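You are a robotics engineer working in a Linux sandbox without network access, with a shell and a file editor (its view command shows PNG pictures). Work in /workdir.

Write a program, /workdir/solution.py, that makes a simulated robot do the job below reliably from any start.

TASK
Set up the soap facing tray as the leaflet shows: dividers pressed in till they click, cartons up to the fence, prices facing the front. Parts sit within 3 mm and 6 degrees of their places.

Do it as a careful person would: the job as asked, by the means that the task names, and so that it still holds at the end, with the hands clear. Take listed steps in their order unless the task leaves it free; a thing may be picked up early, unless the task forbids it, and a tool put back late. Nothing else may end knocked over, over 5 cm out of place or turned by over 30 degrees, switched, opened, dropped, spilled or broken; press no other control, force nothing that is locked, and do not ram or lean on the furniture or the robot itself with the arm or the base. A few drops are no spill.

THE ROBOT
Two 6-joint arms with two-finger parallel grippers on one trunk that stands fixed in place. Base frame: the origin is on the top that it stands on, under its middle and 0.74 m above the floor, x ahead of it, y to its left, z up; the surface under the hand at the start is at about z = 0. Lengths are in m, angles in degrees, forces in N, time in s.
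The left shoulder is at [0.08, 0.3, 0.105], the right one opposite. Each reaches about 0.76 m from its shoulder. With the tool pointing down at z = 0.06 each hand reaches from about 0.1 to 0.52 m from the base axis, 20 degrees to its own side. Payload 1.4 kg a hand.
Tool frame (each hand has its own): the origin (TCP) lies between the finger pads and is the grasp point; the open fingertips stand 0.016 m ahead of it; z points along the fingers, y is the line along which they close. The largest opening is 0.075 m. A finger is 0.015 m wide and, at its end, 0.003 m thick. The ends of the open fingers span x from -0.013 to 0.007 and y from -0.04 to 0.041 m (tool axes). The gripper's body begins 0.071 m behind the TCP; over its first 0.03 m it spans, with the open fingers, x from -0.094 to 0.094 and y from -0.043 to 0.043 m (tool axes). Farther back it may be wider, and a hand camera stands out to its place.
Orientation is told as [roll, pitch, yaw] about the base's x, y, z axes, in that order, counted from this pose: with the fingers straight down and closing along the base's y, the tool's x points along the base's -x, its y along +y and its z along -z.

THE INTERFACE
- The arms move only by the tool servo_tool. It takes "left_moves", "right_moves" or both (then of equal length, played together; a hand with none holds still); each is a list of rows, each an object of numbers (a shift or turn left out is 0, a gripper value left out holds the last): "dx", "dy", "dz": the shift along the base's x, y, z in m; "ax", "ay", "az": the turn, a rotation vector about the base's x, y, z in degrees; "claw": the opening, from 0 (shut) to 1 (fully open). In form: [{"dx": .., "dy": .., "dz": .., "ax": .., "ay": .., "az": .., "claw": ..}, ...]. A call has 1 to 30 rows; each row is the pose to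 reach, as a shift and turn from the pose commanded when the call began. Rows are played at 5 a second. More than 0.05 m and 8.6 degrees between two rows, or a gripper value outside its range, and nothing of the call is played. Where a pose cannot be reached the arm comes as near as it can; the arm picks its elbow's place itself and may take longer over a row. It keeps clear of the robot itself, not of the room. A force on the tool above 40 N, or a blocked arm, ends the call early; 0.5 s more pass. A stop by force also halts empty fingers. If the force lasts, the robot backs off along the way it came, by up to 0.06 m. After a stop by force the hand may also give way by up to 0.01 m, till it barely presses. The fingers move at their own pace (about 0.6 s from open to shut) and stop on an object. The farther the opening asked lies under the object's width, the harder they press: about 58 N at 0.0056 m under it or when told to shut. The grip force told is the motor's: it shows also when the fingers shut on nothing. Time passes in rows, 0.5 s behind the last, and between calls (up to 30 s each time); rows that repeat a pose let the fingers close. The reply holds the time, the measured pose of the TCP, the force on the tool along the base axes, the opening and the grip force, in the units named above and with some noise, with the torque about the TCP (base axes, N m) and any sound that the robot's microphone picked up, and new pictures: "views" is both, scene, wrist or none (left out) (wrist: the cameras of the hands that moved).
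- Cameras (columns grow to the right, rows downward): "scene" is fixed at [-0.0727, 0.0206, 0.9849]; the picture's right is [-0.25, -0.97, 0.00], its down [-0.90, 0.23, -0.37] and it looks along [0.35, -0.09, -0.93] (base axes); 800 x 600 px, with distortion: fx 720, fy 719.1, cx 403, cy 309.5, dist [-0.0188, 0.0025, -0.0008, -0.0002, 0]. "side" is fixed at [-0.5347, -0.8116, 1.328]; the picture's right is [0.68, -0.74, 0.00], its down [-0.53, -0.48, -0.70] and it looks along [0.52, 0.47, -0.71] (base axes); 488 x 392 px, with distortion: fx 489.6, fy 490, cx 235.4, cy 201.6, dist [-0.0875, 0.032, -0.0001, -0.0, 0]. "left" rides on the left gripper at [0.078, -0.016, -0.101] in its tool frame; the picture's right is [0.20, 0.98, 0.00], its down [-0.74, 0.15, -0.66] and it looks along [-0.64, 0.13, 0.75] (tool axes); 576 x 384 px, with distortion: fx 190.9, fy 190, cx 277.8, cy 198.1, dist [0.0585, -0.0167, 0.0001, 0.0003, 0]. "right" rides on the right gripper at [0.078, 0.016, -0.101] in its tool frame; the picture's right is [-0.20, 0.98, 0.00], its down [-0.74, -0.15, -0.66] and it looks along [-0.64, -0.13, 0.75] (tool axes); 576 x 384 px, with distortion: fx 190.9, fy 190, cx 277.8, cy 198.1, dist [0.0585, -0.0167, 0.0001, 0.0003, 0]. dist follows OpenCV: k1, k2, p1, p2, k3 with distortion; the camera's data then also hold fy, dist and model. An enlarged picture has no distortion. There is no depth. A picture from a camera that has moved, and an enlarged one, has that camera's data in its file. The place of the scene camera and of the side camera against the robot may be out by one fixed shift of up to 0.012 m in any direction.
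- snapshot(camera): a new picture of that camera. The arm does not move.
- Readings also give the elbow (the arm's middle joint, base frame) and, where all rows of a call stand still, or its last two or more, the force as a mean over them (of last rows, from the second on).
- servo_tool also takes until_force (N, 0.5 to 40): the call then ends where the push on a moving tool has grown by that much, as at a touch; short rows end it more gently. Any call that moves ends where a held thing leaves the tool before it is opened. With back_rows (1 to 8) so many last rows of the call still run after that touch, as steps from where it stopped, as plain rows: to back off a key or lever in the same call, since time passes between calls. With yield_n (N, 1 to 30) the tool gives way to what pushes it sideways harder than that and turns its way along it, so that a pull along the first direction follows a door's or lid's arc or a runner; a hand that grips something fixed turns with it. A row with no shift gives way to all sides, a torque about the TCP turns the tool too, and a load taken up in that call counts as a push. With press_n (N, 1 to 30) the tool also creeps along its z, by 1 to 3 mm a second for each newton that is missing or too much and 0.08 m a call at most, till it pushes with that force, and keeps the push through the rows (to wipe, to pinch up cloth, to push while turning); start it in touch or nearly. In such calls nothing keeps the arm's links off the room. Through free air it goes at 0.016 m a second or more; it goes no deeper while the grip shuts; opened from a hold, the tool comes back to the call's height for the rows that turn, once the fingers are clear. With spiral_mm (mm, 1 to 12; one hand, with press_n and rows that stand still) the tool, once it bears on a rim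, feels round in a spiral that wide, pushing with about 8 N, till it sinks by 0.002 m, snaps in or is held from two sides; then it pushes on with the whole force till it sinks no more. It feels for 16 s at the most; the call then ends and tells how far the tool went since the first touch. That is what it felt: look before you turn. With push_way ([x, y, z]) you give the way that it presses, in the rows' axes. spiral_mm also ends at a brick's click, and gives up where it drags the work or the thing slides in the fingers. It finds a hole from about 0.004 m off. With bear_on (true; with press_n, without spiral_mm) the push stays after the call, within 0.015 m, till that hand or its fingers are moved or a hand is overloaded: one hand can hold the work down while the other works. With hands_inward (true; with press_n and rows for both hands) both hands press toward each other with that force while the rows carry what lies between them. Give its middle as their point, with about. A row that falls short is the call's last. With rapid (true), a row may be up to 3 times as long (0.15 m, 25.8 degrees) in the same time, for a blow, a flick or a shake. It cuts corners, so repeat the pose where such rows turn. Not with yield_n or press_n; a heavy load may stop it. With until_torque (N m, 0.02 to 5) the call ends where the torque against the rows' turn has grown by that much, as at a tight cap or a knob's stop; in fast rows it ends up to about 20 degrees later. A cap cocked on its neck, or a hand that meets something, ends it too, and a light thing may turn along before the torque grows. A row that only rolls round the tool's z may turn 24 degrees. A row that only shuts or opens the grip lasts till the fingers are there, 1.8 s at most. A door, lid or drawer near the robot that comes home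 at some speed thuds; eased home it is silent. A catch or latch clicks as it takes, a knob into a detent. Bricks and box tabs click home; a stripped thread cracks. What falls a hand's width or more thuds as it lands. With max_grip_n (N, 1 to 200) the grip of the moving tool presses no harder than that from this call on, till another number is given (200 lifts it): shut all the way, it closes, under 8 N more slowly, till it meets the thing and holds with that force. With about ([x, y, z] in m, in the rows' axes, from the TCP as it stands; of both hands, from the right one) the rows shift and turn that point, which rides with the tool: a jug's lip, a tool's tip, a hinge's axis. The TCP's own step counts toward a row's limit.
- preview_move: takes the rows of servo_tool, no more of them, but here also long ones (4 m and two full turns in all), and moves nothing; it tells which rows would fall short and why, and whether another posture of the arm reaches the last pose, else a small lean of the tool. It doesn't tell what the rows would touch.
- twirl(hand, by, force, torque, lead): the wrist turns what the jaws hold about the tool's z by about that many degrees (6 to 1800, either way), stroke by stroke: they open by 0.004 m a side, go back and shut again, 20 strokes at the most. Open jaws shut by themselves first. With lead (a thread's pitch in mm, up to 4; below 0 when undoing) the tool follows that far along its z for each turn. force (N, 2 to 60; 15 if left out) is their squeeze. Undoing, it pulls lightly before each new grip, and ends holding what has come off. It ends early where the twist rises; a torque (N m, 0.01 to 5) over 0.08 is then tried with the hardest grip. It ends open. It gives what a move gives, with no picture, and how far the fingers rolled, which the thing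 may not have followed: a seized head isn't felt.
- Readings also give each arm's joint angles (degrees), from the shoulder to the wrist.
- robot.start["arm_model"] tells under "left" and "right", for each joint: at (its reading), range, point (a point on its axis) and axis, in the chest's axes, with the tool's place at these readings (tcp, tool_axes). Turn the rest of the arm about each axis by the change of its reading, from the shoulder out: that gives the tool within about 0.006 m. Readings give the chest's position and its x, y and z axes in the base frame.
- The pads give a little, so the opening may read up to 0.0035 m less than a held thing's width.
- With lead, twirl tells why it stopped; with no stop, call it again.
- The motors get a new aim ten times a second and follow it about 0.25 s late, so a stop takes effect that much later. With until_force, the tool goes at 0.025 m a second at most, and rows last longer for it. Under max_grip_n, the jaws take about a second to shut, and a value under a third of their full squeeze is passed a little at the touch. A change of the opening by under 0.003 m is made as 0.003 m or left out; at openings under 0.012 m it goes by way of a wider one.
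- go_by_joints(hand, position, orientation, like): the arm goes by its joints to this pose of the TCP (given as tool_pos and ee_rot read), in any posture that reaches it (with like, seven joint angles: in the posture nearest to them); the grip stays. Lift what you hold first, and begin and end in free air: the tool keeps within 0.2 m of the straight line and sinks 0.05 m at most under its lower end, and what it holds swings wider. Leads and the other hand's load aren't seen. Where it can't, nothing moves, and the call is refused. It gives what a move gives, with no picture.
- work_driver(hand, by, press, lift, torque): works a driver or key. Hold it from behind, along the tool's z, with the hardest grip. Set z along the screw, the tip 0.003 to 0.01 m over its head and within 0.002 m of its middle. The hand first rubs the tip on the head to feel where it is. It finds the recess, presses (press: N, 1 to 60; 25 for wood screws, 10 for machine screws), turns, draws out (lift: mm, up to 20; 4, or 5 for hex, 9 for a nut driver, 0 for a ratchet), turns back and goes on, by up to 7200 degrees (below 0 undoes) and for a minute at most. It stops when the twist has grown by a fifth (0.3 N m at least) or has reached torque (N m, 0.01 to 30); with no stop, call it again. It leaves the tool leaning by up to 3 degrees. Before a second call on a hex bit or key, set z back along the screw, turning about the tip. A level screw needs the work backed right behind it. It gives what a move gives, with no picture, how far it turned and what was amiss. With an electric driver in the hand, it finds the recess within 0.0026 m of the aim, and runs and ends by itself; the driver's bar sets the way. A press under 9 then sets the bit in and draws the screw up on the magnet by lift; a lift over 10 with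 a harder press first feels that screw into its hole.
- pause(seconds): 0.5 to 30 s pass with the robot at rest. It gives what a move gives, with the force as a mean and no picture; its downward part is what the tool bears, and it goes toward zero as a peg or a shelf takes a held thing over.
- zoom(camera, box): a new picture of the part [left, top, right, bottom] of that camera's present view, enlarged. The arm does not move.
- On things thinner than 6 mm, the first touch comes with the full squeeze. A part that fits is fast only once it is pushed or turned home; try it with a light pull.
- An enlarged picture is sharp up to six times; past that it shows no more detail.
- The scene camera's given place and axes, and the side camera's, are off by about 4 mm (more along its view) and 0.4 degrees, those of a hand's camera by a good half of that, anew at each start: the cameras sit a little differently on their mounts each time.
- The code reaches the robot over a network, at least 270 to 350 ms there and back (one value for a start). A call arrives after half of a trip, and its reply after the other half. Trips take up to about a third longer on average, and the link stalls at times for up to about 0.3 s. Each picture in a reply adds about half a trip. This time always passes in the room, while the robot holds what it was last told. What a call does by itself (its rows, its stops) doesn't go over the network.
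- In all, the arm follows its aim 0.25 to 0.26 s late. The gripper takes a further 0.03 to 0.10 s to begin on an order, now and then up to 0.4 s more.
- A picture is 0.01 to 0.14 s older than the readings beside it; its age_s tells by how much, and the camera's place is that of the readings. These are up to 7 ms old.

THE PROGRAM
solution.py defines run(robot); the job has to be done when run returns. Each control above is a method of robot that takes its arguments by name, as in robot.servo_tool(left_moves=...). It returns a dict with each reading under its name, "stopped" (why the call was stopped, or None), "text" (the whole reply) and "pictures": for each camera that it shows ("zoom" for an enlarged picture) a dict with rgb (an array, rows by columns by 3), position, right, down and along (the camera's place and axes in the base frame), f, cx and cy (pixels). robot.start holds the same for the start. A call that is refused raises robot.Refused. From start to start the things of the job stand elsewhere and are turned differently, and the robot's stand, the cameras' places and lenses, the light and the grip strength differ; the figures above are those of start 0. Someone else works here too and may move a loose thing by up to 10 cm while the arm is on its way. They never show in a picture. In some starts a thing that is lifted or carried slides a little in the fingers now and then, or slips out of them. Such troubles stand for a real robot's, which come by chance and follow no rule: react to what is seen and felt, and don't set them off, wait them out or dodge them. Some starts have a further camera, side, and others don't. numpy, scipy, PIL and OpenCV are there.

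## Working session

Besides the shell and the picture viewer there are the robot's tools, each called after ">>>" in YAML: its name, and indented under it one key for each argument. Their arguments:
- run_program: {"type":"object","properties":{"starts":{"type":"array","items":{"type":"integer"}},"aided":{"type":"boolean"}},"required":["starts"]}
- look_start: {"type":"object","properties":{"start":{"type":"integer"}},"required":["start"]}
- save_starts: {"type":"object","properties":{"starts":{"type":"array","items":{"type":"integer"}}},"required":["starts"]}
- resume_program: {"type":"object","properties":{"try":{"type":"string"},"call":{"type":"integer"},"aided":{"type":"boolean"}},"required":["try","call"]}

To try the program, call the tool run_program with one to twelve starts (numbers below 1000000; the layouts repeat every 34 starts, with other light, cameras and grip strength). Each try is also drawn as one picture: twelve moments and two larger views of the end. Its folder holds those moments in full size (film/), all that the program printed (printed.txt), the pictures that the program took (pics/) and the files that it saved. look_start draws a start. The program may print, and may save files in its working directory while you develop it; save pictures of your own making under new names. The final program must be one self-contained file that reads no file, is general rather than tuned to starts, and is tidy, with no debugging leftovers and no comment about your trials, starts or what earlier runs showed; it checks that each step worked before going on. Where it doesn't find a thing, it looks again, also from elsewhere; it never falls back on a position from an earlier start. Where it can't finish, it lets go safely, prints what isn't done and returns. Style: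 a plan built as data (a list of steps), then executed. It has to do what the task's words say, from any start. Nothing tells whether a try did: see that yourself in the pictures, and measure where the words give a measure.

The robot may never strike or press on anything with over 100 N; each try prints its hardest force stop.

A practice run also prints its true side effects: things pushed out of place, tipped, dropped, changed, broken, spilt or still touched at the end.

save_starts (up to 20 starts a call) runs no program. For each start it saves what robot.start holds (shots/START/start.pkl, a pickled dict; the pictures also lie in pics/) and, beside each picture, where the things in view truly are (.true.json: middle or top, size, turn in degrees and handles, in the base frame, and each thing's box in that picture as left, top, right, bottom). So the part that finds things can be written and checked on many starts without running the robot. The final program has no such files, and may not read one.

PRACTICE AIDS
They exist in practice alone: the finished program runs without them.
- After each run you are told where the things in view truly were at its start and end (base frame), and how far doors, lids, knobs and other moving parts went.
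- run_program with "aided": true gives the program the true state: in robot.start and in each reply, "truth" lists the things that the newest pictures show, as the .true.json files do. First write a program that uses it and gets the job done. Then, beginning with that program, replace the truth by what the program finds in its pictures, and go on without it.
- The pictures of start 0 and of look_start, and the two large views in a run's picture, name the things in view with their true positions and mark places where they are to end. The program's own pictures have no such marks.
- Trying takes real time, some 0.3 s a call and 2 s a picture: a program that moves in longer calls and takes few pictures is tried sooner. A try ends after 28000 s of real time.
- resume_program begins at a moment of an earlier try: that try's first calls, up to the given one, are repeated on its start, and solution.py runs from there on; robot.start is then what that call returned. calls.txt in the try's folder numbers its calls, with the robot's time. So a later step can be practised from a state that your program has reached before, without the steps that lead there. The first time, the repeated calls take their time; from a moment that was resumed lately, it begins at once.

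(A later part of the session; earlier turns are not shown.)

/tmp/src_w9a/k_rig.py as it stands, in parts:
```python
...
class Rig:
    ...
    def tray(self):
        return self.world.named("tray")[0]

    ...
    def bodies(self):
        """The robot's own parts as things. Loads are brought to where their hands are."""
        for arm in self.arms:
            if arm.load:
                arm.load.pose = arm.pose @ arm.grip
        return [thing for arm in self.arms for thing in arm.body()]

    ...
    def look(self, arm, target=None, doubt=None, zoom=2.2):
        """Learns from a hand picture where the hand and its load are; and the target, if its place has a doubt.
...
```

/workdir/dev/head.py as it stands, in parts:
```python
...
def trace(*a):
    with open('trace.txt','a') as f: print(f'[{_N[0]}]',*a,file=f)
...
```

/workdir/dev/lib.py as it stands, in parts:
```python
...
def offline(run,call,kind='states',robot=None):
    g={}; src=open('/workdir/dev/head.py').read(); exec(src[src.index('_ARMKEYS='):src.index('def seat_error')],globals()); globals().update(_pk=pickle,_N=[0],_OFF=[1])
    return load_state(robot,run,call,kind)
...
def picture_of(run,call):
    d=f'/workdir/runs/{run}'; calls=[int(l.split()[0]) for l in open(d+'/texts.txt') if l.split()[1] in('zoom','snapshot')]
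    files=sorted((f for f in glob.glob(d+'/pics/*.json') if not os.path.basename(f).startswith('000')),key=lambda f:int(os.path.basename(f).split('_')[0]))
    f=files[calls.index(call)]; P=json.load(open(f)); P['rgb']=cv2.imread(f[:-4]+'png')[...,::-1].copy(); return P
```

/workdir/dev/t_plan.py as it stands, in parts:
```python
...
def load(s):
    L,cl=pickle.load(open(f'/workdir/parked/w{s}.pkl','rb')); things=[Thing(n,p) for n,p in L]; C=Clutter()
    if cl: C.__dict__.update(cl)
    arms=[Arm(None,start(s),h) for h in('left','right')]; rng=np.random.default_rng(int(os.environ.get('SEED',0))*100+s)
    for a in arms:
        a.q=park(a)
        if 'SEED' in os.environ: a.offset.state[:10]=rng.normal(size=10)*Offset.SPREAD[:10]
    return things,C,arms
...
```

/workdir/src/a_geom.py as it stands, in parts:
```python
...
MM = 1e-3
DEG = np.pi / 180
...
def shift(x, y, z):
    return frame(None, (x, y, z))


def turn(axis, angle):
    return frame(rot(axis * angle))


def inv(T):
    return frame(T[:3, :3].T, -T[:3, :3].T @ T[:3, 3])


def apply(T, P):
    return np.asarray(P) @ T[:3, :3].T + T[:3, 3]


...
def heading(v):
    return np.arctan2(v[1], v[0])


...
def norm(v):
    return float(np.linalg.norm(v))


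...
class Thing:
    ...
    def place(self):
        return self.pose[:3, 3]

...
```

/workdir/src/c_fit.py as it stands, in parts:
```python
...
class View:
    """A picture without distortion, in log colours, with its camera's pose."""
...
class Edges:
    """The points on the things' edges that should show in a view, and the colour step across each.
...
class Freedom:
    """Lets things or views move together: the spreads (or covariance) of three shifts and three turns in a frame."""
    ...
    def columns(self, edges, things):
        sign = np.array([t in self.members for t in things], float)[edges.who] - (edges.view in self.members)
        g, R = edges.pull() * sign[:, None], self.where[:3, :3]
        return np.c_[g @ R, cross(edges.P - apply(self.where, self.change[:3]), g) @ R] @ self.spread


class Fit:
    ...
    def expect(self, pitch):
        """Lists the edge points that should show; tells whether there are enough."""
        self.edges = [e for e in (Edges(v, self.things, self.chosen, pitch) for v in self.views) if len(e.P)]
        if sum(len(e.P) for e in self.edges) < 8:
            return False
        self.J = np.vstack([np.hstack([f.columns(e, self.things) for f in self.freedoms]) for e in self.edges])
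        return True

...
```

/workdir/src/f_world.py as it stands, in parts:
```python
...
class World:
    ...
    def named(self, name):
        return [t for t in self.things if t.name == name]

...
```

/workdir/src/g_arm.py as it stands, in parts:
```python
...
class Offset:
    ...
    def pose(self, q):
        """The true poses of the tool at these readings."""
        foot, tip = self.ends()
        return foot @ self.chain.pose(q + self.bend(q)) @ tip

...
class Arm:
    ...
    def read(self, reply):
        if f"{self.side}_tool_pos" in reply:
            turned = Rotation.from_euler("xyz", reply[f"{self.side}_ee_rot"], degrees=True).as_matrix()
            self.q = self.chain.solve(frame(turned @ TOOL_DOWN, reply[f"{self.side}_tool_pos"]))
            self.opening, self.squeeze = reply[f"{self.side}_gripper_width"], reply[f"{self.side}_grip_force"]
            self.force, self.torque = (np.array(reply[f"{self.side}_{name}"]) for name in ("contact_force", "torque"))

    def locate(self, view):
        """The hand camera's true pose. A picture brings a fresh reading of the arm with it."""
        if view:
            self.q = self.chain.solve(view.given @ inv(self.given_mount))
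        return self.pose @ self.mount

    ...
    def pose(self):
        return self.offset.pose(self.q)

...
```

View /workdir/v/a.png

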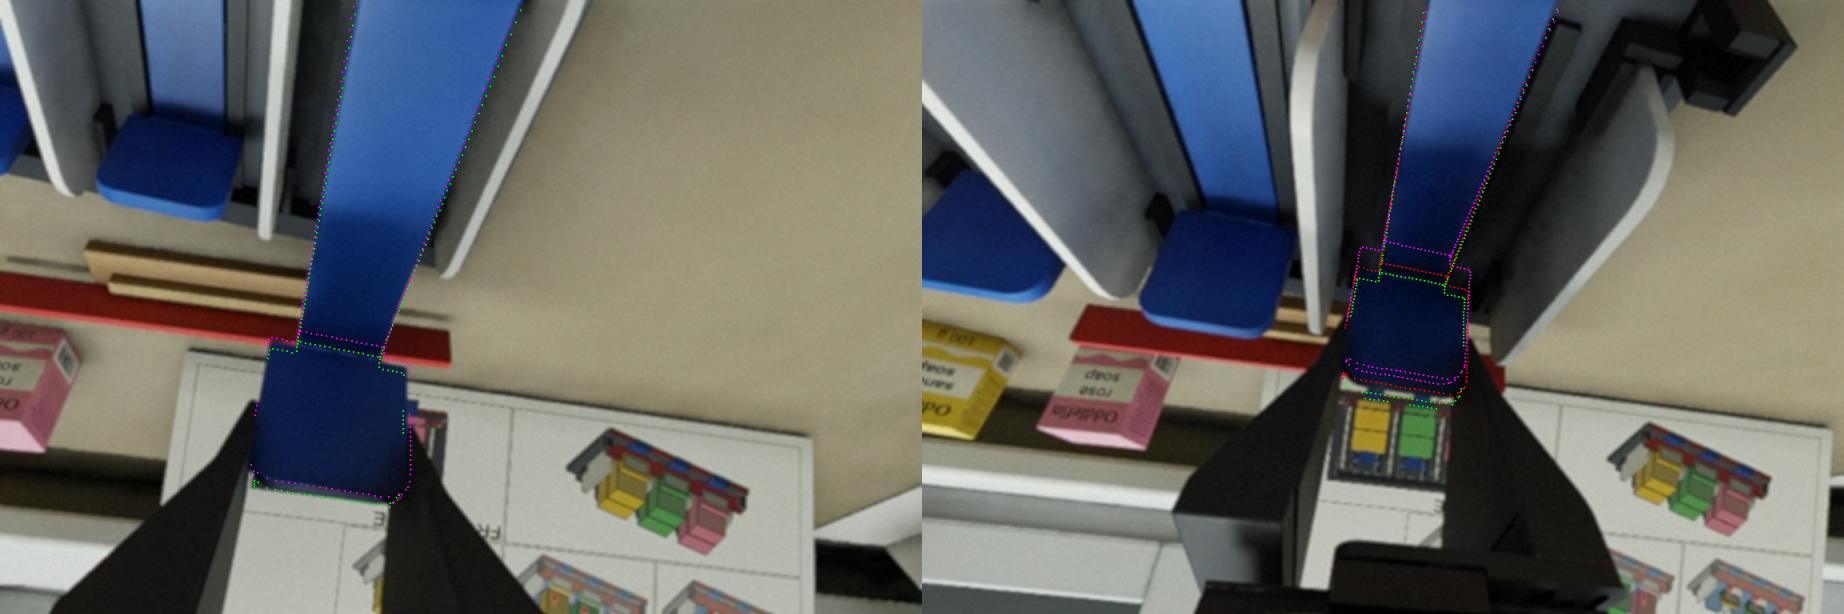

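```bash
cd /workdir; export OMP_NUM_THREADS=1; grep -n "def body" -A16 src/g_arm.py; sed -n '/^class Edges/,/^class Freedom/p' src/c_fit.py | sed -n 18,70p; cat > /tmp/q.py <<'EOF'
import sys; sys.path.insert(0,'/workdir/dev')
from fake import *
import collections
R=collections.defaultdict(list)
for run in sys.argv[1:]:
    start=pickle.load(open(f'/workdir/runs/{run}/states/start.pkl','rb')); V=View(start['pictures']['scene']); V.f*=4; V.c=V.c*4; V.size=V.size*4
    row=collections.defaultdict(list)
    for f in sorted(glob.glob(f'/workdir/runs/{run}/cases/*.pkl'),key=lambda f:int(os.path.basename(f)[:-4])):
        S=pickle.load(open(f,'rb'))
        if S['arms'][S['arm']]['load'] is None: continue
        J=offline(run,int(os.path.basename(f)[:-4]),'cases',robot=Replay); arm=J.arms[J.S['arm']]; B=J.bodies(); p=arm.load
        if not J.world.named('tray') or norm((p.place-J.tray.place)[:2])>.14 or p.place[2]>.075: continue
        V.pose=J.eye.pose
        e=Edges(V,J.world.things+B,[p]); e0=Edges(V,J.world.things,[p])
        if len(e.P):
            Jm=Freedom([p],shift(*p.place),[1*MM]*3+[1e-9]*3).columns(e,J.world.things+B); ax=p.pose[:3,1 if p.kind=='sled' else 0]
            info=((Jm[:,:3]@ax)**2).sum()
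        row[p.kind].append(f'{len(e.P)}/{len(e0.P)}:{info if len(e.P) else 0:.0f}')
    print(run,np.round(J.eye.place,2))
    for k,v in row.items(): print('  ',k,' '.join(v[::2][:12]))
EOF
python3 /tmp/q.py 022_start9 022_start2 021_start1 018_start5 018_start7 016_start8
```

```text
119:    def body(self, q=None, opening=None):
120-        """The hand and the arm's links as things."""
121-        q = self.q if q is None else q
122-        hand = hand_shape(self.sign, round((self.opening if opening is None else opening) / MM))
123-        return [Thing("hand", self.offset.pose(q), hand), Thing("arm", np.eye(4), arm_shape(self.chain, q))]
124-
125-    def jump(self, q):
126-        """Goes to a posture by the robot's own way, after which the commanded pose is known exactly."""
127-        T = self.chain.pose(q)
128-        angles = Rotation.from_matrix(T[:3, :3] @ TOOL_DOWN).as_euler("xyz", degrees=True)
129-        like = np.zeros(7)
130-        like[self.chain.used] = q / DEG
131-        self.call("go_by_joints", hand=self.side, position=T[:3, 3].tolist(), orientation=angles.tolist(), like=like.tolist())
132-        self.aim, self.in_step, self.parked = q, True, False
133-
134-    def play(self, aims, opening=None, **options):
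135-        """Commands these postures, with further rows wherever one would be too long."""
        keep = view.inside(uv, 3) & (z > 0.02) & (np.arange(len(P)) * 0.618034 % 1 < length / pitch)
        P, uv, z, who, line, along = P[keep], uv[keep], z[keep], who[keep], line[keep], unit(along[keep])
        n = along[:, ::-1] * (1, -1)
        both = [v.reshape((2, len(P)) + v.shape[1:]) for v in cast(view, things, np.vstack([uv + 0.4 * n, uv - 0.4 * n]))]
        depth, owner, paint, normal = both
        near = np.abs(depth - z) < 4 * z / view.f
        step = expected_tone(paint[0], normal[0]) - expected_tone(paint[1], normal[1])
        same = paint[0] == paint[1]
        shaded = ~same & (normal[..., 2] < 0.7).any(0)
        step[shaded, 0] /= 1 + 2 * np.linalg.norm(step[shaded, 1:], axis=1)
        facing = (normal * unit(view.pose[:3, 3] - P)).sum(2) > GRAZE
        keep = ((owner == who) & near & facing).any(0) & (depth > z - 6 * z / view.f).all(0)
        keep &= (np.linalg.norm(step, axis=1) > 0.14) & (paint != PAINT_NUMBER["unknown"]).all(0)
        self.view, self.P, self.uv, self.z, self.n, self.who = view, P[keep], uv[keep], z[keep], n[keep], who[keep]
        self.size = np.linalg.norm(step[keep], axis=1)
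        self.step = unit(step[keep]).astype(np.float32)
        self.trust = np.where(same[keep], 0.5, 1.0)
        self.either = same[keep] & np.any([np.linalg.norm(self.P - t.place, axis=1) < 0.06 for t in things if t.name == "hand"], 0)
        self.first = np.diff(line[keep], prepend=-1) > 0

    def pull(self):
        """How many pixels each point moves across its edge, per metre that it moves in space."""
        v = self.view
        g = np.c_[self.n * v.f, -(self.n * (self.uv - v.c)).sum(1)] / self.z[:, None]
        return g @ v.pose[:3, :3].T

    def profile(self, reach):
        """How well the picture shows the expected step at each whole pixel across the edge. Highlights are paler."""
        offsets = np.arange(-reach - 1, reach + 2)
        spots = self.uv[:, None] + offsets[:, None] * self.n[:, None]
        along = self.n[:, None, ::-1] * (1.2, -1.2)
        rgb = (self.view.colours(spots) + self.view.colours(spots + along) + self.view.colours(spots - along)) / 3
        t = tone(rgb)
        change = t[:, 2:] - t[:, :-2]
        vivid = np.clip((252 - np.maximum(rgb[:, 2:], rgb[:, :-2]).max(2, keepdims=True)) / 35, 0.3, 1)
        match = (change * unit(self.step[:, None] * vivid ** np.float32((0, 1, 1)))).sum(2)
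        match = np.maximum(match, -match * self.either[:, None])
        match *= (match / np.maximum(np.linalg.norm(change, axis=2), 1e-6)) ** 2
        match *= self.view.inside(spots[:, 1:-1], 1)
        return match, np.linalg.norm(rgb[:, 2:] - rgb[:, :-2], axis=2)


class Freedom:
022_start9 [ 0.43 -0.08  1.07]
   divider 0/91:0 0/90:0 0/90:0 0/90:0 22/137:69
   sled 0/179:0 0/177:0 0/171:0 0/169:0 11/169:10 17/169:17 11/171:7 42/221:12 14/169:3 5/167:0 13/169:3
   fence 72/240:9 71/240:9 75/240:8 93/240:9
   ticket 0/56:0 0/55:0 0/55:0 0/56:0 0/58:0
   carton 0/81:0 0/82:0 0/59:0 0/82:0 0/86:0 0/82:0 0/82:0 0/74:0 0/85:0 0/68:0 0/86:0
022_start2 [ 0.28 -0.    1.11]
   divider 0/105:0 0/103:0 0/103:0 34/163:167
   sled 0/208:0 7/203:0 8/203:0 223/265:204
   fence 45/284:9
   ticket 90/91:50 0/91:0 0/92:0
   carton 0/95:0 0/97:0 0/98:0 0/98:0 0/97:0 0/97:0 0/98:0
021_start1 [0.34 0.   1.09]
   divider 0/93:0 16/143:56 0/91:0 11/92:33 0/92:0
   sled 85/176:89 10/189:37 87/183:94
   fence 129/246:4
   ticket 0/57:0 0/58:0 0/57:0 0/58:0 0/58:0 0/57:0 0/42:0 0/52:0 0/46:0 0/57:0
   carton 0/86:0 0/82:0 0/83:0 25/83:33 0/87:0 0/84:0 0/82:0 0/84:0 0/84:0
018_start5 [ 0.6  -0.07  1.08]
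   divider 0/121:0 0/122:0 21/188:94 36/185:173
   sled 0/251:0 111/321:107
   fence 191/371:41
   ticket 0/124:0 0/125:0 0/123:0
   carton 0/267:0 0/226:0 111/267:94
018_start7 [-0.03 -0.27  1.4 ]
   divider 0/105:0 0/99:0
   sled 0/205:0 55/198:157
   fence 96/397:50
   ticket 0/98:0
016_start8 [-0.03 -0.27  1.4 ]
```

```bash
cd /workdir; export OMP_NUM_THREADS=1; cat > /tmp/q.py <<'EOF'
import sys; sys.path.insert(0,'/workdir/dev')
from fake import *
import re
for run in sys.argv[1:]:
    L=open(f'/workdir/runs/{run}/trace.txt').read().split('\n')
    k=[i for i,l in enumerate(L) if "===== ('fence'" in l]
    if not k: continue
    st=int(L[k[0]][1:].split(']')[0]); looks=[l for l in L[k[0]:k[0]+60] if ' look ' in l and 'fen:' in l][:5]
    call=int(looks[0][1:].split(']')[0])
    J=offline(run,st,robot=Replay); f=J.world.named('fence')[0]; s=J.world.named('stand')[0]
    TT=pickle.load(open(f'/workdir/runs/{run}/cases/{call}.truth','rb')); TT=TT.get('things',TT) if isinstance(TT,dict) else TT
    try:
        tr=[t for t in TT if 'base' in t['name']][0]; t=[t for t in TT if 'fence' in t['name']][0]
        P=shift(*tr['centre'][:2],0)@turn(Z,heading(J.tray.pose[:3,0]))
        print(run,'scene est-true',np.round((apply(inv(J.tray.pose),f.place)-apply(inv(P),t['centre']))*1000,1),'in stand',np.round(apply(inv(s.pose),f.place)*1000,1),'doubt',f.doubt,s.doubt)
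    except IndexError: print(run,'?')
    for l in looks: print('     ',l[:14],re.findall(r'part \[.*?\]',l),l.split('est-true')[-1])
EOF
python3 /tmp/q.py 022_start9 022_start2 021_start1 021_start2 018_start5 018_start7 016_start8 016_start7 015_start0
```

```text
022_start9 scene est-true [ 0.7  0.6 -0.5] in stand [-0.3 -0.2 22.5] doubt 0.0016 0.0016
      [504] look r O ['part [-0.5 -1.7 -0.1 -0.1 -0.  -0.1]']  [ 2.4  0.2 -0.6]
      [506] look r O ['part [ 0.3 -0.1 -0.   0.   0.3  0.1]']  [ 2.4  0.6 -0.6]
      [517] look r O []  [3.1 0.4 0.1]
      [520] look r O []  [ 2.6  1.  -0.2]
      [522] look r O []  [ 2.2  0.4 -1.2]
022_start2 scene est-true [-0.1  0.7 -0.5] in stand [-0.4 -0.2 22.5] doubt 0.0016 0.0016
      [288] look l O ['part [-0.2 -0.  -0.  -0.   0.1 -0.1]']  [-0.1  0.5 -0.5]
      [290] look l O ['part [-0.   0.4 -0.1 -0.   0.3  0.1]']  [-0.5  0.5 -0.6]
      [297] look l O []  [ 0.8  1.1 -0.9]
      [300] look l O []  [ 0.6  1.  -0.4]
      [332] look r O []  [1.8 0.3 0.5]
021_start1 scene est-true [-0.1 -0.2 -0.5] in stand [-0.1 -0.1 22.5] doubt 0.0016 0.0016
      [365] look l O ['part [-0.3  0.7 -0.1  0.   0.4 -0.1]']  [-0.8 -0.5 -0.6]
      [367] look l O ['part [-0.5 -1.4  0.   0.1 -0.2 -0. ]']  [ 0.5 -1.1 -0.5]
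      [374] look l O []  [1.  0.6 0.1]
      [377] look l O []  [ 0.5 -0.8 -1. ]
      [420] look l O []  [ 0.3  0.1 -0.3]
021_start2 scene est-true [-0.1  0.7 -0.5] in stand [-0.3 -0.2 22.5] doubt 0.0016 0.0016
      [290] look l O ['part [-0.7 -0.1 -0.  -0.3  1.7 -0.2]']  [ 0.  -0.  -0.5]
      [292] look l O ['part [ 0.2  0.5 -0.1  0.  -0.   0.2]']  [-0.4  0.2 -0.6]
      [303] look l O []  [0.6 0.3 0.3]
      [306] look l O []  [0.  0.8 0.3]
      [311] look l O []  [0.2 0.4 0. ]
018_start5 scene est-true [ 0.8 -0.2 -0.5] in stand [ 0.7 -0.2 22.5] doubt 0.0016 0.0016
      [367] look l O ['part [-0.7  1.7 -0.1  0.   2.2  0.1]']  [-1.  -0.7 -0.6]
      [369] look l O ['part [ 0.8  0.  -0.  -0.  -1.5 -0. ]']  [-0.9  0.  -0.6]
      [377] look l O []  [-0.3  0.3 -0.6]
      [380] look l O []  [-0.2  0.4 -1.5]
018_start7 scene est-true [-1.  -0.1 -0.5] in stand [ 0.1 -0.1 22.5] doubt 0.0016 0.0016
      [323] look r O ['part [-0.7  0.  -0.   0.   0.9  0.3]']  [-1.1  0.6 -0.5]
      [325] look r O ['part [ 0.2 -0.3 -0.1 -0.   0.4 -0.3]']  [-1.3  0.3 -0.6]
      [335] look r O []  [ 0.5 -0.4 -2.5]
      [338] look r O []  [ 0.6  0.2 -1.6]Traceback (most recent call last):
  File "/tmp/q.py", line 11, in <module>
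    TT=pickle.load(open(f'/workdir/runs/{run}/cases/{call}.truth','rb')); TT=TT.get('things',TT) if isinstance(TT,dict) else TT
                   ~~~~^^^^^^^^^^^^^^^^^^^^^^^^^^^^^^^^^^^^^^^^^^^^^^^^
FileNotFoundError: [Errno 2] No such file or directory: '/workdir/runs/016_start8/cases/399.truth'
```

```bash
cd /workdir; cat > /tmp/q.py <<'EOF'
import re,glob,sys
for d in sorted(glob.glob('/workdir/runs/01[5-9]*')+glob.glob('/workdir/runs/02*')):
    try: L=open(d+'/trace.txt').read().split('\n')
    except: continue
    step=''; last=''
    for i,l in enumerate(L):
        if '=====' in l: step=l.split("'")[1]
        if l.endswith('SLID'):
            prev=[x for x in L[max(0,i-25):i] if ' look ' in x and 'grip' in x][-1:]
            nxt=[x for x in L[i:i+4] if ' look ' in x][:1]
            print(d[-10:],step,L[i-1][:75],'| before',[x.split('tilt')[-1] for x in prev],'| after',[x.split('tilt')[-1] for x in nxt])
print()
for d in sorted(glob.glob('/workdir/runs/01[5-9]*')+glob.glob('/workdir/runs/02*')):
    try: L=open(d+'/trace.txt').read().split('\n')
    except: continue
    step=''; out=[]
    for i,l in enumerate(L):
        if '=====' in l: step=l.split("'")[1]
        if ' look ' in l: last=l
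        if step=='sled' and ('dropped' in l or 'pushed' in l):
            v=re.findall(r'\[(.*?)\]',l)[1].split()
            out.append((('\n     '+last.split('tilt')[-1]) if 'dropped' in l else '')+f'  h {v[2]} roll/pitch {float(v[3])*.057:.1f} {float(v[4])*.057:.1f}')
    if '022_start9' not in d: print(d[-10:],''.join(out))
EOF
python3 /tmp/q.py
```

```text
015_start0 green ticket [795]    slip? 0.45 0.77 [ -5.3  -1.4   4.8   0.7 -10.9   0.1] | before [' 60 est-true [-1.1  1.1 -2. ]'] | after [' 60 est-true [-0.   8.   2.4]']
015_start0 yellow ticket [880]    slip? 0.62 0.78 [-1.  -0.3  2.1 -0.1 -0.9 -0. ] | before [' 61 est-true [-0.7 -0.1 -0.2]'] | after [' 0 est-true [-1.2  0.7 -0.8]']
015_start8 sled [287]    slip? 0.47 0.75 [-2.7  0.  -0.5  0.1  4.6 -0.6] | before [] | after [' 6 est-true [0.7 2.3 3.8]']
015_start8 yellow ticket [642]    slip? 0.36 0.52 [-1.2 -0.4  1.9  0.  -2.  -0.2] | before [' 64 est-true [0.1 0.8 0.8]'] | after [' 65 est-true [0.1 3.5 0.3]']
016_start7 sled [359]    slip? 0.33 0.82 [-1.2  0.1 -3.8 -0.1 -0.2 -0.3] | before [] | after [' 1 est-true [-1.1 -2.4 -0.4]']
016_start7 yellow carton [853]    slip? 0.38 0.73 [ 1.   0.1  3.4  0.  -1.9  0.3] | before [] | after [' 2 est-true [-0.6 -1.1 -1.9]']
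016_start7 yellow carton [858]    slip? 0.5 0.66 [-1.  -0.1 -1.7  0.5 -8.5 -0.3] | before [' 2 est-true [-0.6 -1.1 -1.9]'] | after [' 0 est-true [-1.1 -6.2  0.1]']
016_start7 yellow carton [904]    slip? 0.47 0.86 [ 1.4 -0.2  0.4 -0.1 -1.9  0.1] | before [' 1 est-true [-0.2 -2.2 -2.1]'] | after [' 2 est-true [-0.2 -1.8 -1.1]']
016_start8 sled [218]    slip? 0.5 0.77 [-2.4 -0.2 -1.7 -0.1  4.2 -0.8] | before [] | after [' 6 est-true [0.4 3.  3.4]']
016_start8 pink ticket [452]    slip? 0.42 0.64 [-2.1  0.1  3.2 -0.6 -0.9  0.9] | before [' 49 est-true [ 0.3 -0.5  1.2]'] | after [' 49 est-true [ 2.   3.3 -0.8]']
016_start8 pink ticket [459]    slip? 0.36 0.57 [ 1.8 -0.4 -3.   0.2  0.2 -0.2] | before [' 2 est-true [ 2.9  1.6 -2.5]'] | after [' 2 est-true [-0.4  0.8  0.2]']
016_start8 yellow ticket [632]    slip? 0.29 0.52 [ -1.7  -0.9  -4.3   0.5 -15.7   0.2] | before [' 68 est-true [0.8 1.3 1.1]'] | after [' 68 est-true [8.1 2.4 4.5]']
016_start8 yellow ticket [636]    slip? 0.59 0.8 [-0.4  0.1  3.5  0.1  6.2 -0.1] | before [' 68 est-true [8.1 2.4 4.5]'] | after [' 12 est-true [-3.5  0.7  1.4]']
016_start8 yellow ticket [682]    slip? 0.51 0.81 [ 1.5 -0.2  5.   0.2 -2.8 -0.1] | before [] | after [' 3 est-true [-3.6  1.1  1. ]']
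016_start8 green carton [793]    slip? 0.7 0.91 [ 1.4 -0.1 -1.3 -0.1  1.4 -0.1] | before [' 0 est-true [-0.7  2.  -1.9]'] | after [' 1 est-true [ 0.1 -1.  -0.6]']
016_start8 yellow carton [823]    slip? 0.44 0.63 [ 1.9 -0.2  1.  -0.1 -2.9  0. ] | before [' 2 est-true [-0.5  0.6  0.2]'] | after [' 2 est-true [-0.3 -0.5 -0. ]']
016_start8 yellow carton [968]    slip? 0.64 0.97 [ 1.7 -0.1 -1.1 -0.1 -1.7  0.1] | before [' 1 est-true [-0.3  0.1  1.4]'] | after [' 0 est-true [-0.4 -1.1 -0. ]']
021_start1 yellow ticket [564]    slip? 0.5 0.66 [-2.1 -0.6  3.6  0.6  0.3  0.4] | before [' 59 est-true [ 0.3 -0.6 -0.1]'] | after [' 60 est-true [-1.4  3.5  1.3]']
021_start1 yellow carton [1124]    slip? 0.59 0.91 [-0.3  0.1  0.7 -0.1  1.3 -0. ] | before [' 1 est-true [-1.3  1.1  0.2]'] | after [' 1 est-true [-3.8  0.4  0.7]']
021_start2 sled [219]    slip? 0.67 0.83 [-0.4 -0.   0.  -0.2  1.  -0.3] | before [' 1 est-true [1.4 2.5 0.4]'] | after [' 1 est-true [0.7 1.1 1.8]']
021_start2 green ticket [634]    slip? 0.35 0.55 [-2.8 -1.2  4.5  0.5 -1.   0.4] | before [' 179 est-true [ 0.3 -0.  -1.1]'] | after [' 179 est-true [-3.1  2.1 -5.5]']
022_start9 sled [343]    slip? 0.65 0.85 [-3.7  0.1  1.2  0.   1.9 -0.2] | before [] | after [' 0 est-true [-0.5  7.6  0.6]']
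022_start9 fence [565]    slip? 0.67 0.88 [-0.3 -0.3 -1.2 -0.2 -3.1 -0.5] | before [' 4 est-true [ 2.7  1.4 -0.9]'] | after [' 3 est-true [2.2 1.  0.1]']
022_start9 fence [585]    slip? 0.79 0.96 [ 0.3 -0.1  0.9 -0.2 -1.8 -0.3] | before [' 3 est-true [ 2.2  1.1 -0.2]'] | after [' 3 est-true [ 2.1  2.  -0.1]']
022_start9 yellow ticket [791]    slip? 0.52 0.69 [-1.   0.2  1.2 -0.1 -0.9 -0. ] | before [' 56 est-true [0.6 0.4 1.6]'] | after [' 1 est-true [1.6 0.  0. ]']

015_start0 
      1 est-true [ 0.4 -0.5 -0. ]  h 2.3 roll/pitch -0.1 0.2  h 0.5 roll/pitch -0.0 0.4
      1 est-true [-0.8  0.3  0.5]  h 4.1 roll/pitch -1.1 0.4  h 4.7 roll/pitch -1.3 0.3
      1 est-true [-0.7  0.6  0.9]  h 3.4 roll/pitch 0.1 0.4  h 0.6 roll/pitch -0.0 0.6
      2 est-true [-0.6  2.2 -1.3]  h 1.4 roll/pitch 0.9 -0.1
      2 est-true [-0.3  3.3 -0.3]  h 2.6 roll/pitch -0.2 0.9  h 3.4 roll/pitch -0.4 1.0
      2 est-true [-0.3  3.5 -0.3]  h 2.7 roll/pitch 0.2 0.2  h 0.2 roll/pitch 0.5 0.7
      1 est-true [-0.1  2.  -0.6]  h 2.3 roll/pitch -0.1 0.1  h -0.6 roll/pitch 0.1 0.5
      2 est-true [0.1 0.5 0.9]  h 1.3 roll/pitch -0.3 0.2
      2 est-true [-0.   2.3  0.6]  h 3.1 roll/pitch 0.2 0.0  h 1. roll/pitch 0.3 0.2
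      1 est-true [ 0.9 -0.1 -0.6]  h 4. roll/pitch -1.3 0.0  h 4.4 roll/pitch -1.3 0.0
      2 est-true [ 0.  -0.7  0.3]  h 3.5 roll/pitch -0.4 -0.3  h 3.8 roll/pitch -0.5 -0.3
      1 est-true [ 0.3 -0.8 -0.2]  h 3.2 roll/pitch -0.5 -0.2  h 3.5 roll/pitch -0.5 -0.2
      2 est-true [ 0.3 -0.4 -0. ]  h 0.1 roll/pitch -1.4 0.1
      2 est-true [ 0.8 -0.2 -0.3]  h 1.2 roll/pitch -0.5 0.4
      1 est-true [ 0.7  0.1 -0.5]  h 3.2 roll/pitch 0.3 -0.4  h 3. roll/pitch 0.3 -0.3
      2 est-true [ 1.8 -0.5 -1.3]  h 3.2 roll/pitch 0.2 -0.7  h 3.3 roll/pitch 0.2 -0.6
      2 est-true [ 0.9  0.  -1. ]  h 3. roll/pitch -0.2 -0.4  h 3.2 roll/pitch -0.2 -0.4
      2 est-true [ 1.6 -0.1 -0.4]  h 3.5 roll/pitch 0.0 -0.7  h 3.3 roll/pitch 0.1 -0.6
      2 est-true [ 1.1 -0.5 -0.6]  h 2.7 roll/pitch -0.6 -0.4  h 3.7 roll/pitch -0.7 -0.5
      3 est-true [ 1.6  0.2 -0.9]  h 3.2 roll/pitch -0.6 -0.8  h 3.4 roll/pitch -0.6 -0.7
      2 est-true [ 1.6  0.1 -1. ]  h 1.6 roll/pitch -1.0 0.3
      3 est-true [ 2.3 -0.4 -1.5]  h 2.6 roll/pitch -0.2 -0.0  h 2.8 roll/pitch -0.2 -0.0
      3 est-true [ 1.6 -0.1 -0.8]  h 2.2 roll/pitch 0.4 -0.3  h 2.3 roll/pitch 0.3 -0.3
      2 est-true [ 1.8  0.4 -1.6]  h 1.6 roll/pitch 0.4 -0.1
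015_start8 
      0 est-true [-0.8  2.2 -2.1]  h -0.2 roll/pitch 0.3 -0.1
      1 est-true [1.3 0.4 0.2]  h 2.8 roll/pitch 0.7 -0.1  h 3.2 roll/pitch 0.6 -0.2
      1 est-true [ 1.2  0.1 -0.1]  h -0.8 roll/pitch -0.0 0.3
      5 est-true [0.4 1.9 2. ]  h 4.4 roll/pitch -0.2 -1.0  h 4.5 roll/pitch -0.2 -0.9
      5 est-true [0.4 2.6 1.3]  h 3.6 roll/pitch -0.6 -0.7  h 5.8 roll/pitch -0.8 -0.8
      5 est-true [0.  1.3 1.2]  h 3.6 roll/pitch -0.4 0.0  h 3.8 roll/pitch -0.5 0.4
      4 est-true [0.7 2.7 1.6]  h 2.4 roll/pitch 0.5 1.0  h 2.6 roll/pitch 0.6 1.2
      3 est-true [0.7 2.1 3.4]  h 4.5 roll/pitch -0.7 0.3  h 5.1 roll/pitch -0.7 0.4
      3 est-true [0.4 1.9 1. ]  h 2.8 roll/pitch 0.0 0.2  h 3.5 roll/pitch 0.0 0.3
      4 est-true [1.  2.3 1.1]  h 2.4 roll/pitch -0.1 0.4  h 3. roll/pitch 0.1 0.8
      3 est-true [0.4 2.1 1. ]  h 2.1 roll/pitch 0.6 0.7  h 2.2 roll/pitch 0.5 0.9
      3 est-true [0.6 1.9 0.6]  h 1.6 roll/pitch 0.6 0.9
      3 est-true [-0.   2.3  0.1]  h 0.3 roll/pitch 0.4 0.5
      2 est-true [-0.2  0.5 -1.2]  h 1.8 roll/pitch -1.2 0.3
016_start7 
      1 est-true [-1.6 -0.1 -0.2]  h 4.1 roll/pitch 0.3 2.0  h 4.4 roll/pitch 0.2 1.9
      1 est-true [-1.2  0.2 -0.5]  h -0. roll/pitch 0.1 1.3
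      1 est-true [-1.8 -2.3 -0.5]  h 3.3 roll/pitch 0.2 0.3  h 3.5 roll/pitch 0.1 0.2
      2 est-true [-1.5 -2.4 -1.1]  h 2.3 roll/pitch 0.6 0.3  h 2.7 roll/pitch 0.7 0.1
      2 est-true [-1.5 -2.4 -1.1]  h 2.6 roll/pitch -0.8 -0.2  h 3.9 roll/pitch -0.8 -0.5
      2 est-true [-0.9 -2.2 -0.3]  h -1.2 roll/pitch -1.2 0.2
      1 est-true [-0.2 -1.3 -0.4]  h 0.9 roll/pitch -0.2 1.4
016_start8 
      1 est-true [ 0.1  1.9 -0.4]  h 3.1 roll/pitch 0.8 0.4  h -0.4 roll/pitch 0.9 0.6
      4 est-true [0.2 2.7 1.8]  h 3.4 roll/pitch -0.4 -0.0  h 3.8 roll/pitch -0.5 0.2
      4 est-true [0.1 2.  1.5]  h 2.9 roll/pitch -0.0 -0.2  h 3.8 roll/pitch -0.0 0.0
      4 est-true [-0.   1.9  1.7]  h 2.9 roll/pitch 0.2 0.5  h 3.5 roll/pitch -0.0 0.6
      4 est-true [0.5 2.4 1.2]  h 2.1 roll/pitch 0.5 0.6  h 2.4 roll/pitch 0.5 0.7
      3 est-true [-0.   2.4  1.2]  h 1.1 roll/pitch 0.4 1.6
      1 est-true [-0.2  1.3  1.3]  h 2.3 roll/pitch 0.3 0.5  h 3.7 roll/pitch 0.2 0.6
      1 est-true [-0.1  1.2  1.8]  h 3.4 roll/pitch 0.5 2.2  h 4.2 roll/pitch 0.5 2.3
      2 est-true [-0.3  1.1  1.5]  h 2.2 roll/pitch -0.0 0.5  h 2.8 roll/pitch -0.0 0.6
      1 est-true [-0.4  1.2  2.1]  h 2.3 roll/pitch 0.3 1.3  h 3.2 roll/pitch 0.2 1.3
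      1 est-true [-0.1  1.3  2.2]  h 2.9 roll/pitch 1.0 1.6  h 3.4 roll/pitch 0.9 1.6
      2 est-true [0.4 0.8 1.7]  h 2. roll/pitch 0.1 0.4
017_start1 
      1 est-true [0.5 0.2 0.4]  h 11.4 roll/pitch -0.7 -0.4
      1 est-true [ 0.9  0.3 -0.2]  h 11.4 roll/pitch -0.5 0.4
      2 est-true [ 0.7 -0.1  0.3]  h 10.7 roll/pitch -0.1 -0.1  h 11.8 roll/pitch -0.2 -0.2
      1 est-true [ 0.9 -0.5  0.5]  h 12. roll/pitch -0.6 0.2
      1 est-true [-0.8 -0.9 -0.7]  h 11.1 roll/pitch 0.4 -0.6
      0 est-true [-0.1 -0.6  0.2]  h 11.1 roll/pitch 0.2 -0.6
017_start3 
      1 est-true [ 3.4  1.  -3.5]  h 1.6 roll/pitch 1.0 0.7
018_start5 
      1 est-true [ 0.4  1.7 -0.7]  h 1.6 roll/pitch -0.3 0.4
      0 est-true [0.4 0.8 0.6]  h 1.3 roll/pitch -0.3 0.3
      0 est-true [ 0.3  0.2 -1.2]  h 3.4 roll/pitch 0.1 0.5  h 4. roll/pitch 0.1 0.6
      1 est-true [-0.   0.8 -0.5]  h 0.7 roll/pitch 0.4 1.1
018_start7 
      1 est-true [-1.3  0.3  0.9]  h 3.9 roll/pitch -0.1 1.4  h 4.7 roll/pitch -0.0 1.4
      1 est-true [-1.5  0.1  0.3]  h -0.4 roll/pitch 0.3 0.6
      0 est-true [ 0.6 -2.  -0.8]  h 0.3 roll/pitch -1.3 1.1
      1 est-true [-0.6 -2.2 -0.6]  h 0. roll/pitch -1.5 0.9
019_start7 
021_start1 
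      1 est-true [ 1.  -0.   0.2]  h 2.5 roll/pitch 0.6 0.5
      3 est-true [0.2 2.4 0.6]  h 5.3 roll/pitch -0.2 -0.8  h 1. roll/pitch 0.1 -0.3
      1 est-true [ 1.2 -0.1 -0.3]  h 0.9 roll/pitch 0.1 0.9
021_start2 
      2 est-true [1.1 0.8 1.1]  h 0.9 roll/pitch 1.2 1.2
      3 est-true [1.1 1.  1.7]  h 2. roll/pitch 0.3 0.6
      1 est-true [ 0.7  0.4 -0.8]  h 2.6 roll/pitch 0.8 1.1  h 0.4 roll/pitch 0.8 1.6
022_start2 
      2 est-true [0.3 2.3 0.9]  h 0.4 roll/pitch 0.6 1.0
      1 est-true [0.8 0.9 0. ]  h 3.2 roll/pitch 0.6 -0.2  h 3.4 roll/pitch 0.7 -0.1
      1 est-true [ 0.6  1.3 -0.6]  h 0.4 roll/pitch 0.8 0.6
      1 est-true [ 0.6  0.1 -0.8]  h 1.7 roll/pitch 0.8 0.9
```

```bash
cd /workdir; cat > /tmp/q.py <<'EOF'
import re,glob,sys
rows=[]
for d in sorted(glob.glob('/workdir/runs/01[5-9]*')+glob.glob('/workdir/runs/02*')):
    T=open(d+'/trace.txt').read().split('=====')
    for t in T[1:]:
        L=t.split('\n')
        if "'sled'" not in L[0] or '017_start1' in d: continue
        r=[l for l in L if '] route' in l]
        if not r or 'in place' in r[0] or ' last' not in r[0]: continue
        g=re.findall(r"\('(\w+)', (\[\[.*?\]\])\)",r[0])[-1]; g2=eval(g[1])
        looks=[l for l in L if ' look ' in l and 'grip' in l and 'tilt' in l]
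        rows.append((abs(g2[0][0])>.5,str(g2[:2]),d[-10:],g[0][0],sum('dropped' in l for l in L),[l.split('tilt')[-1] for l in looks[:1]+looks[-1:]]))
for r in sorted(rows): print(*r)
EOF
python3 /tmp/q.py; sed -n 1,62p src/i_plan.py
```

```text
# ---------------------------------------------------------------- choosing grasps

# Ways to hold a part, in its own axes: the box that is held (mm), the way the fingers close, the way they come in
# (and whether also from the other side), how deep they reach (mm), the places across (mm), and a price.
PLATE, BAR = ((-2, -46, -23), (2, 46, 23)), ((-120, -2, -12.5), (120, 2, 12.5))
PADDLE, LIP = ((-21, 52, -19.3), (21, 57, 27)), ((-13, -57, -27), (13, -50, -16.7))
BLOCK, CLIP = ((-25, -15, -36), (25, 15, 36)), ((-24, -5.2, -15.25), (24, 5.2, 15.25))
HOLDS = {
    "divider": [(PLATE, X, -Z, False, 25, (0, -24, 24), 0), (PLATE, X, Y, True, 24, (0,), 0.5), (PLATE, Z, X, True, 3.7, (0, -22, 22), 0.5)],
    "fence": [(BAR, Y, Z, True, 14, (0, -12, 12, -60, 60), 0), (BAR, Z, Y, True, 3.7, (0, -50, 50), 0.5)],
    "sled": [(PADDLE, X, -Z, False, 22, (0,), 0), (PADDLE, Y, -Z, False, 22, (0,), 0.2), (PADDLE, Y, X, True, 22, (6,), 0.5),
             (PADDLE, X, Y, True, 4.5, (0, 10), 1), (LIP, X, -Z, False, 9.5, (0,), 2.5)],
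    "carton": [(BLOCK, X, Z, True, 24, (0,), 0), (BLOCK, Y, Z, True, 24, (0,), 0.1),
               (BLOCK, X, Y, True, 22, (0, -18, 18), 0.2), (BLOCK, Y, X, True, 24, (0, -18, 18), 0.2)],
    "ticket": [(CLIP, X, Y, True, 8.8, (0, -6, 6), 0), (CLIP, Y, -Z, False, 14, (0,), 0), (CLIP, X, -Z, False, 14, (0,), 0.4),
               (CLIP, Z, Y, True, 8.8, (0, -12, 12), 0.4)]}
FINGER_OUTLINE = np.array([[5.5, 0, 16], [-6, 0, 16], [-26, 0, -8]]) * MM

# The turns that leave a part looking the same, and the ways in which it can be set down on the table.
ALIKE = {"divider": HALF_TURNS[:1], "fence": HALF_TURNS, "carton": HALF_TURNS[:1], "sled": [], "ticket": []}
STABLE = {"divider": [], "fence": [], "carton": [UPRIGHT], "sled": [UPRIGHT], "ticket": [ON_BACK]}
NO_ROUTE = np.inf, None


@lru_cache(maxsize=None)
def grasps(kind, eager):
    """All grasps of a kind of part: the tool's pose in its frame, the width held, the depth and the price.

    Eager ones also lie all along the part, and reach less deep."""
    found = []
    for span, close, inward, either, deep, usual, price in HOLDS[kind]:
        lo, hi = np.array(span) * MM
        across = np.abs(cross(close, inward))
        spare = (hi - lo) @ across / 2 / MM - 8
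        holds = [(deep, place, price + 0.008 * abs(place)) for place in usual]
        holds += [(depth, place, price + 1 + 0.008 * abs(place)) for depth in {deep, min(deep, 9)} if eager
                  for place in np.linspace(-spare, spare, 2 * min(4, round(spare / 13)) + 1) * (spare > 6.5)]
        for way, (depth, place, cost), lean, y in product((inward, -inward)[:1 + either], holds, np.arange(-50, 51, 10) * DEG, (close, -close)):
            z = rot(close * lean) @ way
            R = np.array([cross(y, z), y, z]).T
            sunk = depth * MM - (FINGER_OUTLINE @ R.T @ way).max()
            at = (lo + hi) / 2 + way * (sunk - (hi - lo) / 2) + across * (place * MM + (z @ across) / (z @ way) * (sunk - depth * MM / 2))
            found.append((frame(R, at), (hi - lo) @ close, depth * MM, cost))
    return found


class Leg:
    """One hand's share in moving a part: its grasp, how it takes the part, and where it brings it."""

    def __init__(self, arm, part, tool, width, depth):
        self.arm, self.part, self.tool, self.width, self.depth = arm, part, tool, width, depth
        self.gap = self.rise_in = self.rise_out = self.to = self.holder = None
        self.is_last = self.in_place = False


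def opened(width, gap):
    return float(np.clip(width + 2 * gap, 0.012, Arm.FULL))


def cheapest(*routes):
    return min(routes, key=lambda route: route[0], default=NO_ROUTE)Traceback (most recent call last):
  File "/tmp/q.py", line 4, in <module>
    T=open(d+'/trace.txt').read().split('=====')
      ~~~~^^^^^^^^^^^^^^^^
FileNotFoundError: [Errno 2] No such file or directory: '/workdir/runs/020_start0/trace.txt'
```

```bash
cd /workdir; sed -i "s#    T=open(d+#    if '020_' in d: continue\n    T=open(d+#" /tmp/q.py; python3 /tmp/q.py
```

```text
False [[-0.0, -1.0, -0.0], [-0.34, 0.0, -0.94]] 016_start7 r 2 [' 6 est-true [-0.7  0.3  0. ]', ' 1 est-true [-1.2  0.2 -0.5]']
False [[-0.0, -1.0, -0.0], [-0.34, 0.0, -0.94]] 018_start7 r 2 [' 5 est-true [-0.1  0.  -0.1]', ' 1 est-true [-1.5  0.1  0.3]']
False [[-0.0, -1.0, -0.0], [0.17, 0.0, -0.98]] 015_start8 l 1 [' 1 est-true [ 0.9 -0.1 -0.7]', ' 2 est-true [-0.2  0.5 -1.2]']
False [[-0.0, -1.0, -0.0], [0.17, 0.0, -0.98]] 016_start8 l 6 [' 1 est-true [0.6 1.7 1.5]', ' 2 est-true [0.4 0.8 1.7]']
False [[-0.0, -1.0, -0.0], [0.17, 0.0, -0.98]] 021_start2 l 0 []
False [[-0.0, -1.0, -0.0], [0.17, 0.0, -0.98]] 021_start2 l 1 [' 1 est-true [ 0.6 -0.2 -0.7]', ' 1 est-true [ 0.7  0.4 -0.8]']
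False [[-0.0, -1.0, -0.0], [0.17, 0.0, -0.98]] 022_start2 l 1 [' 1 est-true [ 0.7  0.1 -0.5]', ' 1 est-true [ 0.6  0.1 -0.8]']
False [[0.0, 1.0, 0.0], [0.34, 0.0, -0.94]] 017_start3 l 1 [' 6 est-true [ 2.9  0.7 -2.1]', ' 1 est-true [ 3.4  1.  -3.5]']
False [[0.0, 1.0, 0.0], [0.34, 0.0, -0.94]] 021_start1 l 1 [' 0 est-true [ 1.2  0.3 -0.4]', ' 1 est-true [ 1.2 -0.1 -0.3]']
False [[0.0, 1.0, 0.0], [0.64, 0.0, -0.77]] 015_start0 l 3 [' 0 est-true [-0.5 -0.3 -0. ]', ' 1 est-true [-0.7  0.6  0.9]']
False [[0.0, 1.0, 0.0], [0.64, 0.0, -0.77]] 021_start1 l 1 [' 0 est-true [0.7 0.  0.7]', ' 1 est-true [ 1.  -0.   0.2]']
True [[-1.0, -0.0, -0.0], [0.0, 0.17, -0.98]] 015_start8 l 10 [' 6 est-true [0.7 2.3 3.8]', ' 3 est-true [-0.   2.3  0.1]']
True [[-1.0, -0.0, -0.0], [0.0, 0.17, -0.98]] 016_start8 l 5 [' 6 est-true [0.4 3.  3.4]', ' 3 est-true [-0.   2.4  1.2]']
True [[-1.0, -0.0, -0.0], [0.0, 0.17, -0.98]] 018_start5 l 2 [' 1 est-true [ 0.3  1.6 -0.7]', ' 1 est-true [-0.   0.8 -0.5]']
True [[-1.0, -0.0, -0.0], [0.0, 0.34, -0.94]] 015_start0 l 3 [' 1 est-true [-0.9  2.  -1. ]', ' 2 est-true [-0.   2.3  0.6]']
True [[-1.0, -0.0, -0.0], [0.0, 0.34, -0.94]] 015_start0 l 3 [' 6 est-true [-0.9  2.6 -0.8]', ' 2 est-true [-0.3  3.5 -0.3]']
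True [[-1.0, -0.0, -0.0], [0.0, 0.34, -0.94]] 015_start8 l 1 [' 0 est-true [ 0.3  2.  -1.2]', ' 0 est-true [-0.8  2.2 -2.1]']
True [[-1.0, -0.0, -0.0], [0.0, 0.34, -0.94]] 016_start8 l 1 [' 0 est-true [-0.3  2.2 -1.2]', ' 1 est-true [ 0.1  1.9 -0.4]']
True [[-1.0, -0.0, -0.0], [0.0, 0.34, -0.94]] 017_start3 l 0 []
True [[-1.0, -0.0, -0.0], [0.0, 0.34, -0.94]] 018_start5 l 1 [' 0 est-true [ 0.4  1.3 -0.2]', ' 0 est-true [0.4 0.8 0.6]']
True [[-1.0, -0.0, -0.0], [0.0, 0.34, -0.94]] 018_start5 l 1 [' 0 est-true [-0.   1.1  0.1]', ' 1 est-true [ 0.4  1.7 -0.7]']
True [[-1.0, -0.0, -0.0], [0.0, 0.34, -0.94]] 021_start1 l 1 [' 6 est-true [0.4 2.4 0.6]', ' 3 est-true [0.2 2.4 0.6]']
True [[-1.0, -0.0, -0.0], [0.0, 0.34, -0.94]] 021_start2 l 1 [' 1 est-true [1.4 2.2 0.1]', ' 2 est-true [1.1 0.8 1.1]']
True [[-1.0, -0.0, -0.0], [0.0, 0.34, -0.94]] 021_start2 l 1 [' 1 est-true [1.4 2.5 0.4]', ' 3 est-true [1.1 1.  1.7]']
True [[-1.0, -0.0, -0.0], [0.0, 0.34, -0.94]] 022_start2 l 1 [' 1 est-true [1.  2.5 0.1]', ' 2 est-true [0.3 2.3 0.9]']
True [[-1.0, -0.0, -0.0], [0.0, 0.34, -0.94]] 022_start2 l 2 [' 1 est-true [1.5 1.3 0.5]', ' 1 est-true [ 0.6  1.3 -0.6]']
True [[-1.0, -0.0, -0.0], [0.0, 0.34, -0.94]] 022_start9 l 1 [' 0 est-true [0.3 2.3 0.1]', ' 2 est-true [-0.3  1.8 -0.1]']
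True [[-1.0, -0.0, -0.0], [0.0, 0.34, -0.94]] 022_start9 l 8 [' 0 est-true [-0.5  7.6  0.6]', ' 4 est-true [0.3 6.3 1.4]']
True [[-1.0, -0.0, -0.0], [0.0, 0.5, -0.87]] 022_start9 l 2 [' 7 est-true [-0.3  3.5  0.3]', ' 2 est-true [0.1 2.4 0.3]']
True [[1.0, 0.0, 0.0], [0.0, -0.17, -0.98]] 016_start7 r 1 [' 0 est-true [-0.6 -2.  -0.5]', ' 1 est-true [-0.2 -1.3 -0.4]']
True [[1.0, 0.0, 0.0], [0.0, -0.17, -0.98]] 018_start7 r 1 [' 0 est-true [-0.5 -1.8 -0.5]', ' 1 est-true [-0.6 -2.2 -0.6]']
True [[1.0, 0.0, 0.0], [0.0, -0.5, -0.87]] 016_start7 r 4 [' 1 est-true [-1.1 -2.4 -0.4]', ' 2 est-true [-0.9 -2.2 -0.3]']
True [[1.0, 0.0, 0.0], [0.0, -0.5, -0.87]] 018_start7 r 1 [' 0 est-true [ 0.7 -2.6 -1.6]', ' 0 est-true [ 0.6 -2.  -0.8]']
```

```bash
cd /workdir; export OMP_NUM_THREADS=1; cat > dev/t_slid.py <<'EOF'
"""each SLID event again, without the slide"""
from fake import *
import re
for d in sorted(glob.glob('/workdir/runs/01[5-9]*')+glob.glob('/workdir/runs/02[1-9]*')):
    run=os.path.basename(d); L=open(d+'/trace.txt').read().split('\n')
    for i,l in enumerate(L):
        if not l.endswith('SLID'): continue
        call=int(l[1:].split(']')[0]); nxt=[x for x in L[i:i+4] if ' look ' in x][0]
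        m=re.findall(r'true \[(.*?)\] tilt (\d+)',nxt)
        if not m or not os.path.exists(f'{d}/cases/{call}.pkl'): print(run,call,'no data'); continue
        true=np.array(m[0][0].split(),float); row=[]
        for slide in (0,1):
            J=offline(run,call,'cases',robot=Replay); arm=J.arms[J.S['arm']]
            arm.offset.expect(arm.q); V=View(picture_of(run,call)); V.pose=arm.locate(V); arm.camera.close_up=lambda *a,**k: V
            got=[]
            if not slide: J.check_grip=lambda arm,view,things,hand,share: got.append(share) or 1
            else: cg=J.check_grip; J.check_grip=lambda *a: got.append(cg(*a)) or got[0]
            J.look(arm,None if J.S['target'] is None else J.world.things[J.S['target']],J.S['doubt'],J.S['zoom']); p=arm.load
            row.append(f'{got[0]:.2f} {np.round(apply(inv(J.tray.pose),p.place)*1000-true,1)} tilt {np.arccos(abs(p.pose[2,2]))/DEG:.0f}')
        print(run,call,p.kind,'z',true[2],'tilt',m[0][1],'|',*row,sep=' ')
EOF
python3 dev/t_slid.py x y
```

```text
015_start0 795 no data
015_start0 880 no data
015_start8 287 no data
015_start8 642 no data
016_start7 359 no data
016_start7 853 no data
016_start7 858 no data
016_start7 904 no data
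016_start8 218 no data
016_start8 452 no data
016_start8 459 no data
016_start8 632 no data
016_start8 636 no data
016_start8 682 no data
016_start8 793 no data
016_start8 823 no data
016_start8 968 no data
021_start1 564 ticket z 134.0 tilt 60 | 0.51 [-0.3 -0.4  2. ] tilt 60 0.51 [-0.3 -0.4  2. ] tilt 60
021_start1 1124 carton z 64.0 tilt 1 | 0.59 [-3.6  0.4  1.1] tilt 1 0.91 [-3.7  0.5  0.7] tilt 2
021_start2 219 sled z 47.0 tilt 1 | 0.67 [0.3 1.1 0.8] tilt 0 0.83 [0.6 1.  1.8] tilt 1
021_start2 634 ticket z 64.0 tilt 179 | 0.42 [ 1.1  0.8 -2.2] tilt 2 0.57 [-1.6  2.  -5.1] tilt 3
022_start9 343 sled z 132.0 tilt 0 | 0.65 [-0.6  4.4 -1.3] tilt 1 0.84 [-0.5  7.8  0.5] tilt 3
022_start9 565 fence z 49.0 tilt 3 | 0.67 [ 2.8  0.7 -1.3] tilt 1 0.88 [2.2 0.9 0.3] tilt 2
022_start9 585 fence z 114.0 tilt 3 | 0.79 [2.6 1.9 0.7] tilt 0 0.96 [ 2.1  2.  -0.1] tilt 2
022_start9 791 ticket z 120.0 tilt 1 | 0.52 [ 0.  -0.2  0.8] tilt 1 0.69 [1.7 0.  0. ] tilt 2
```

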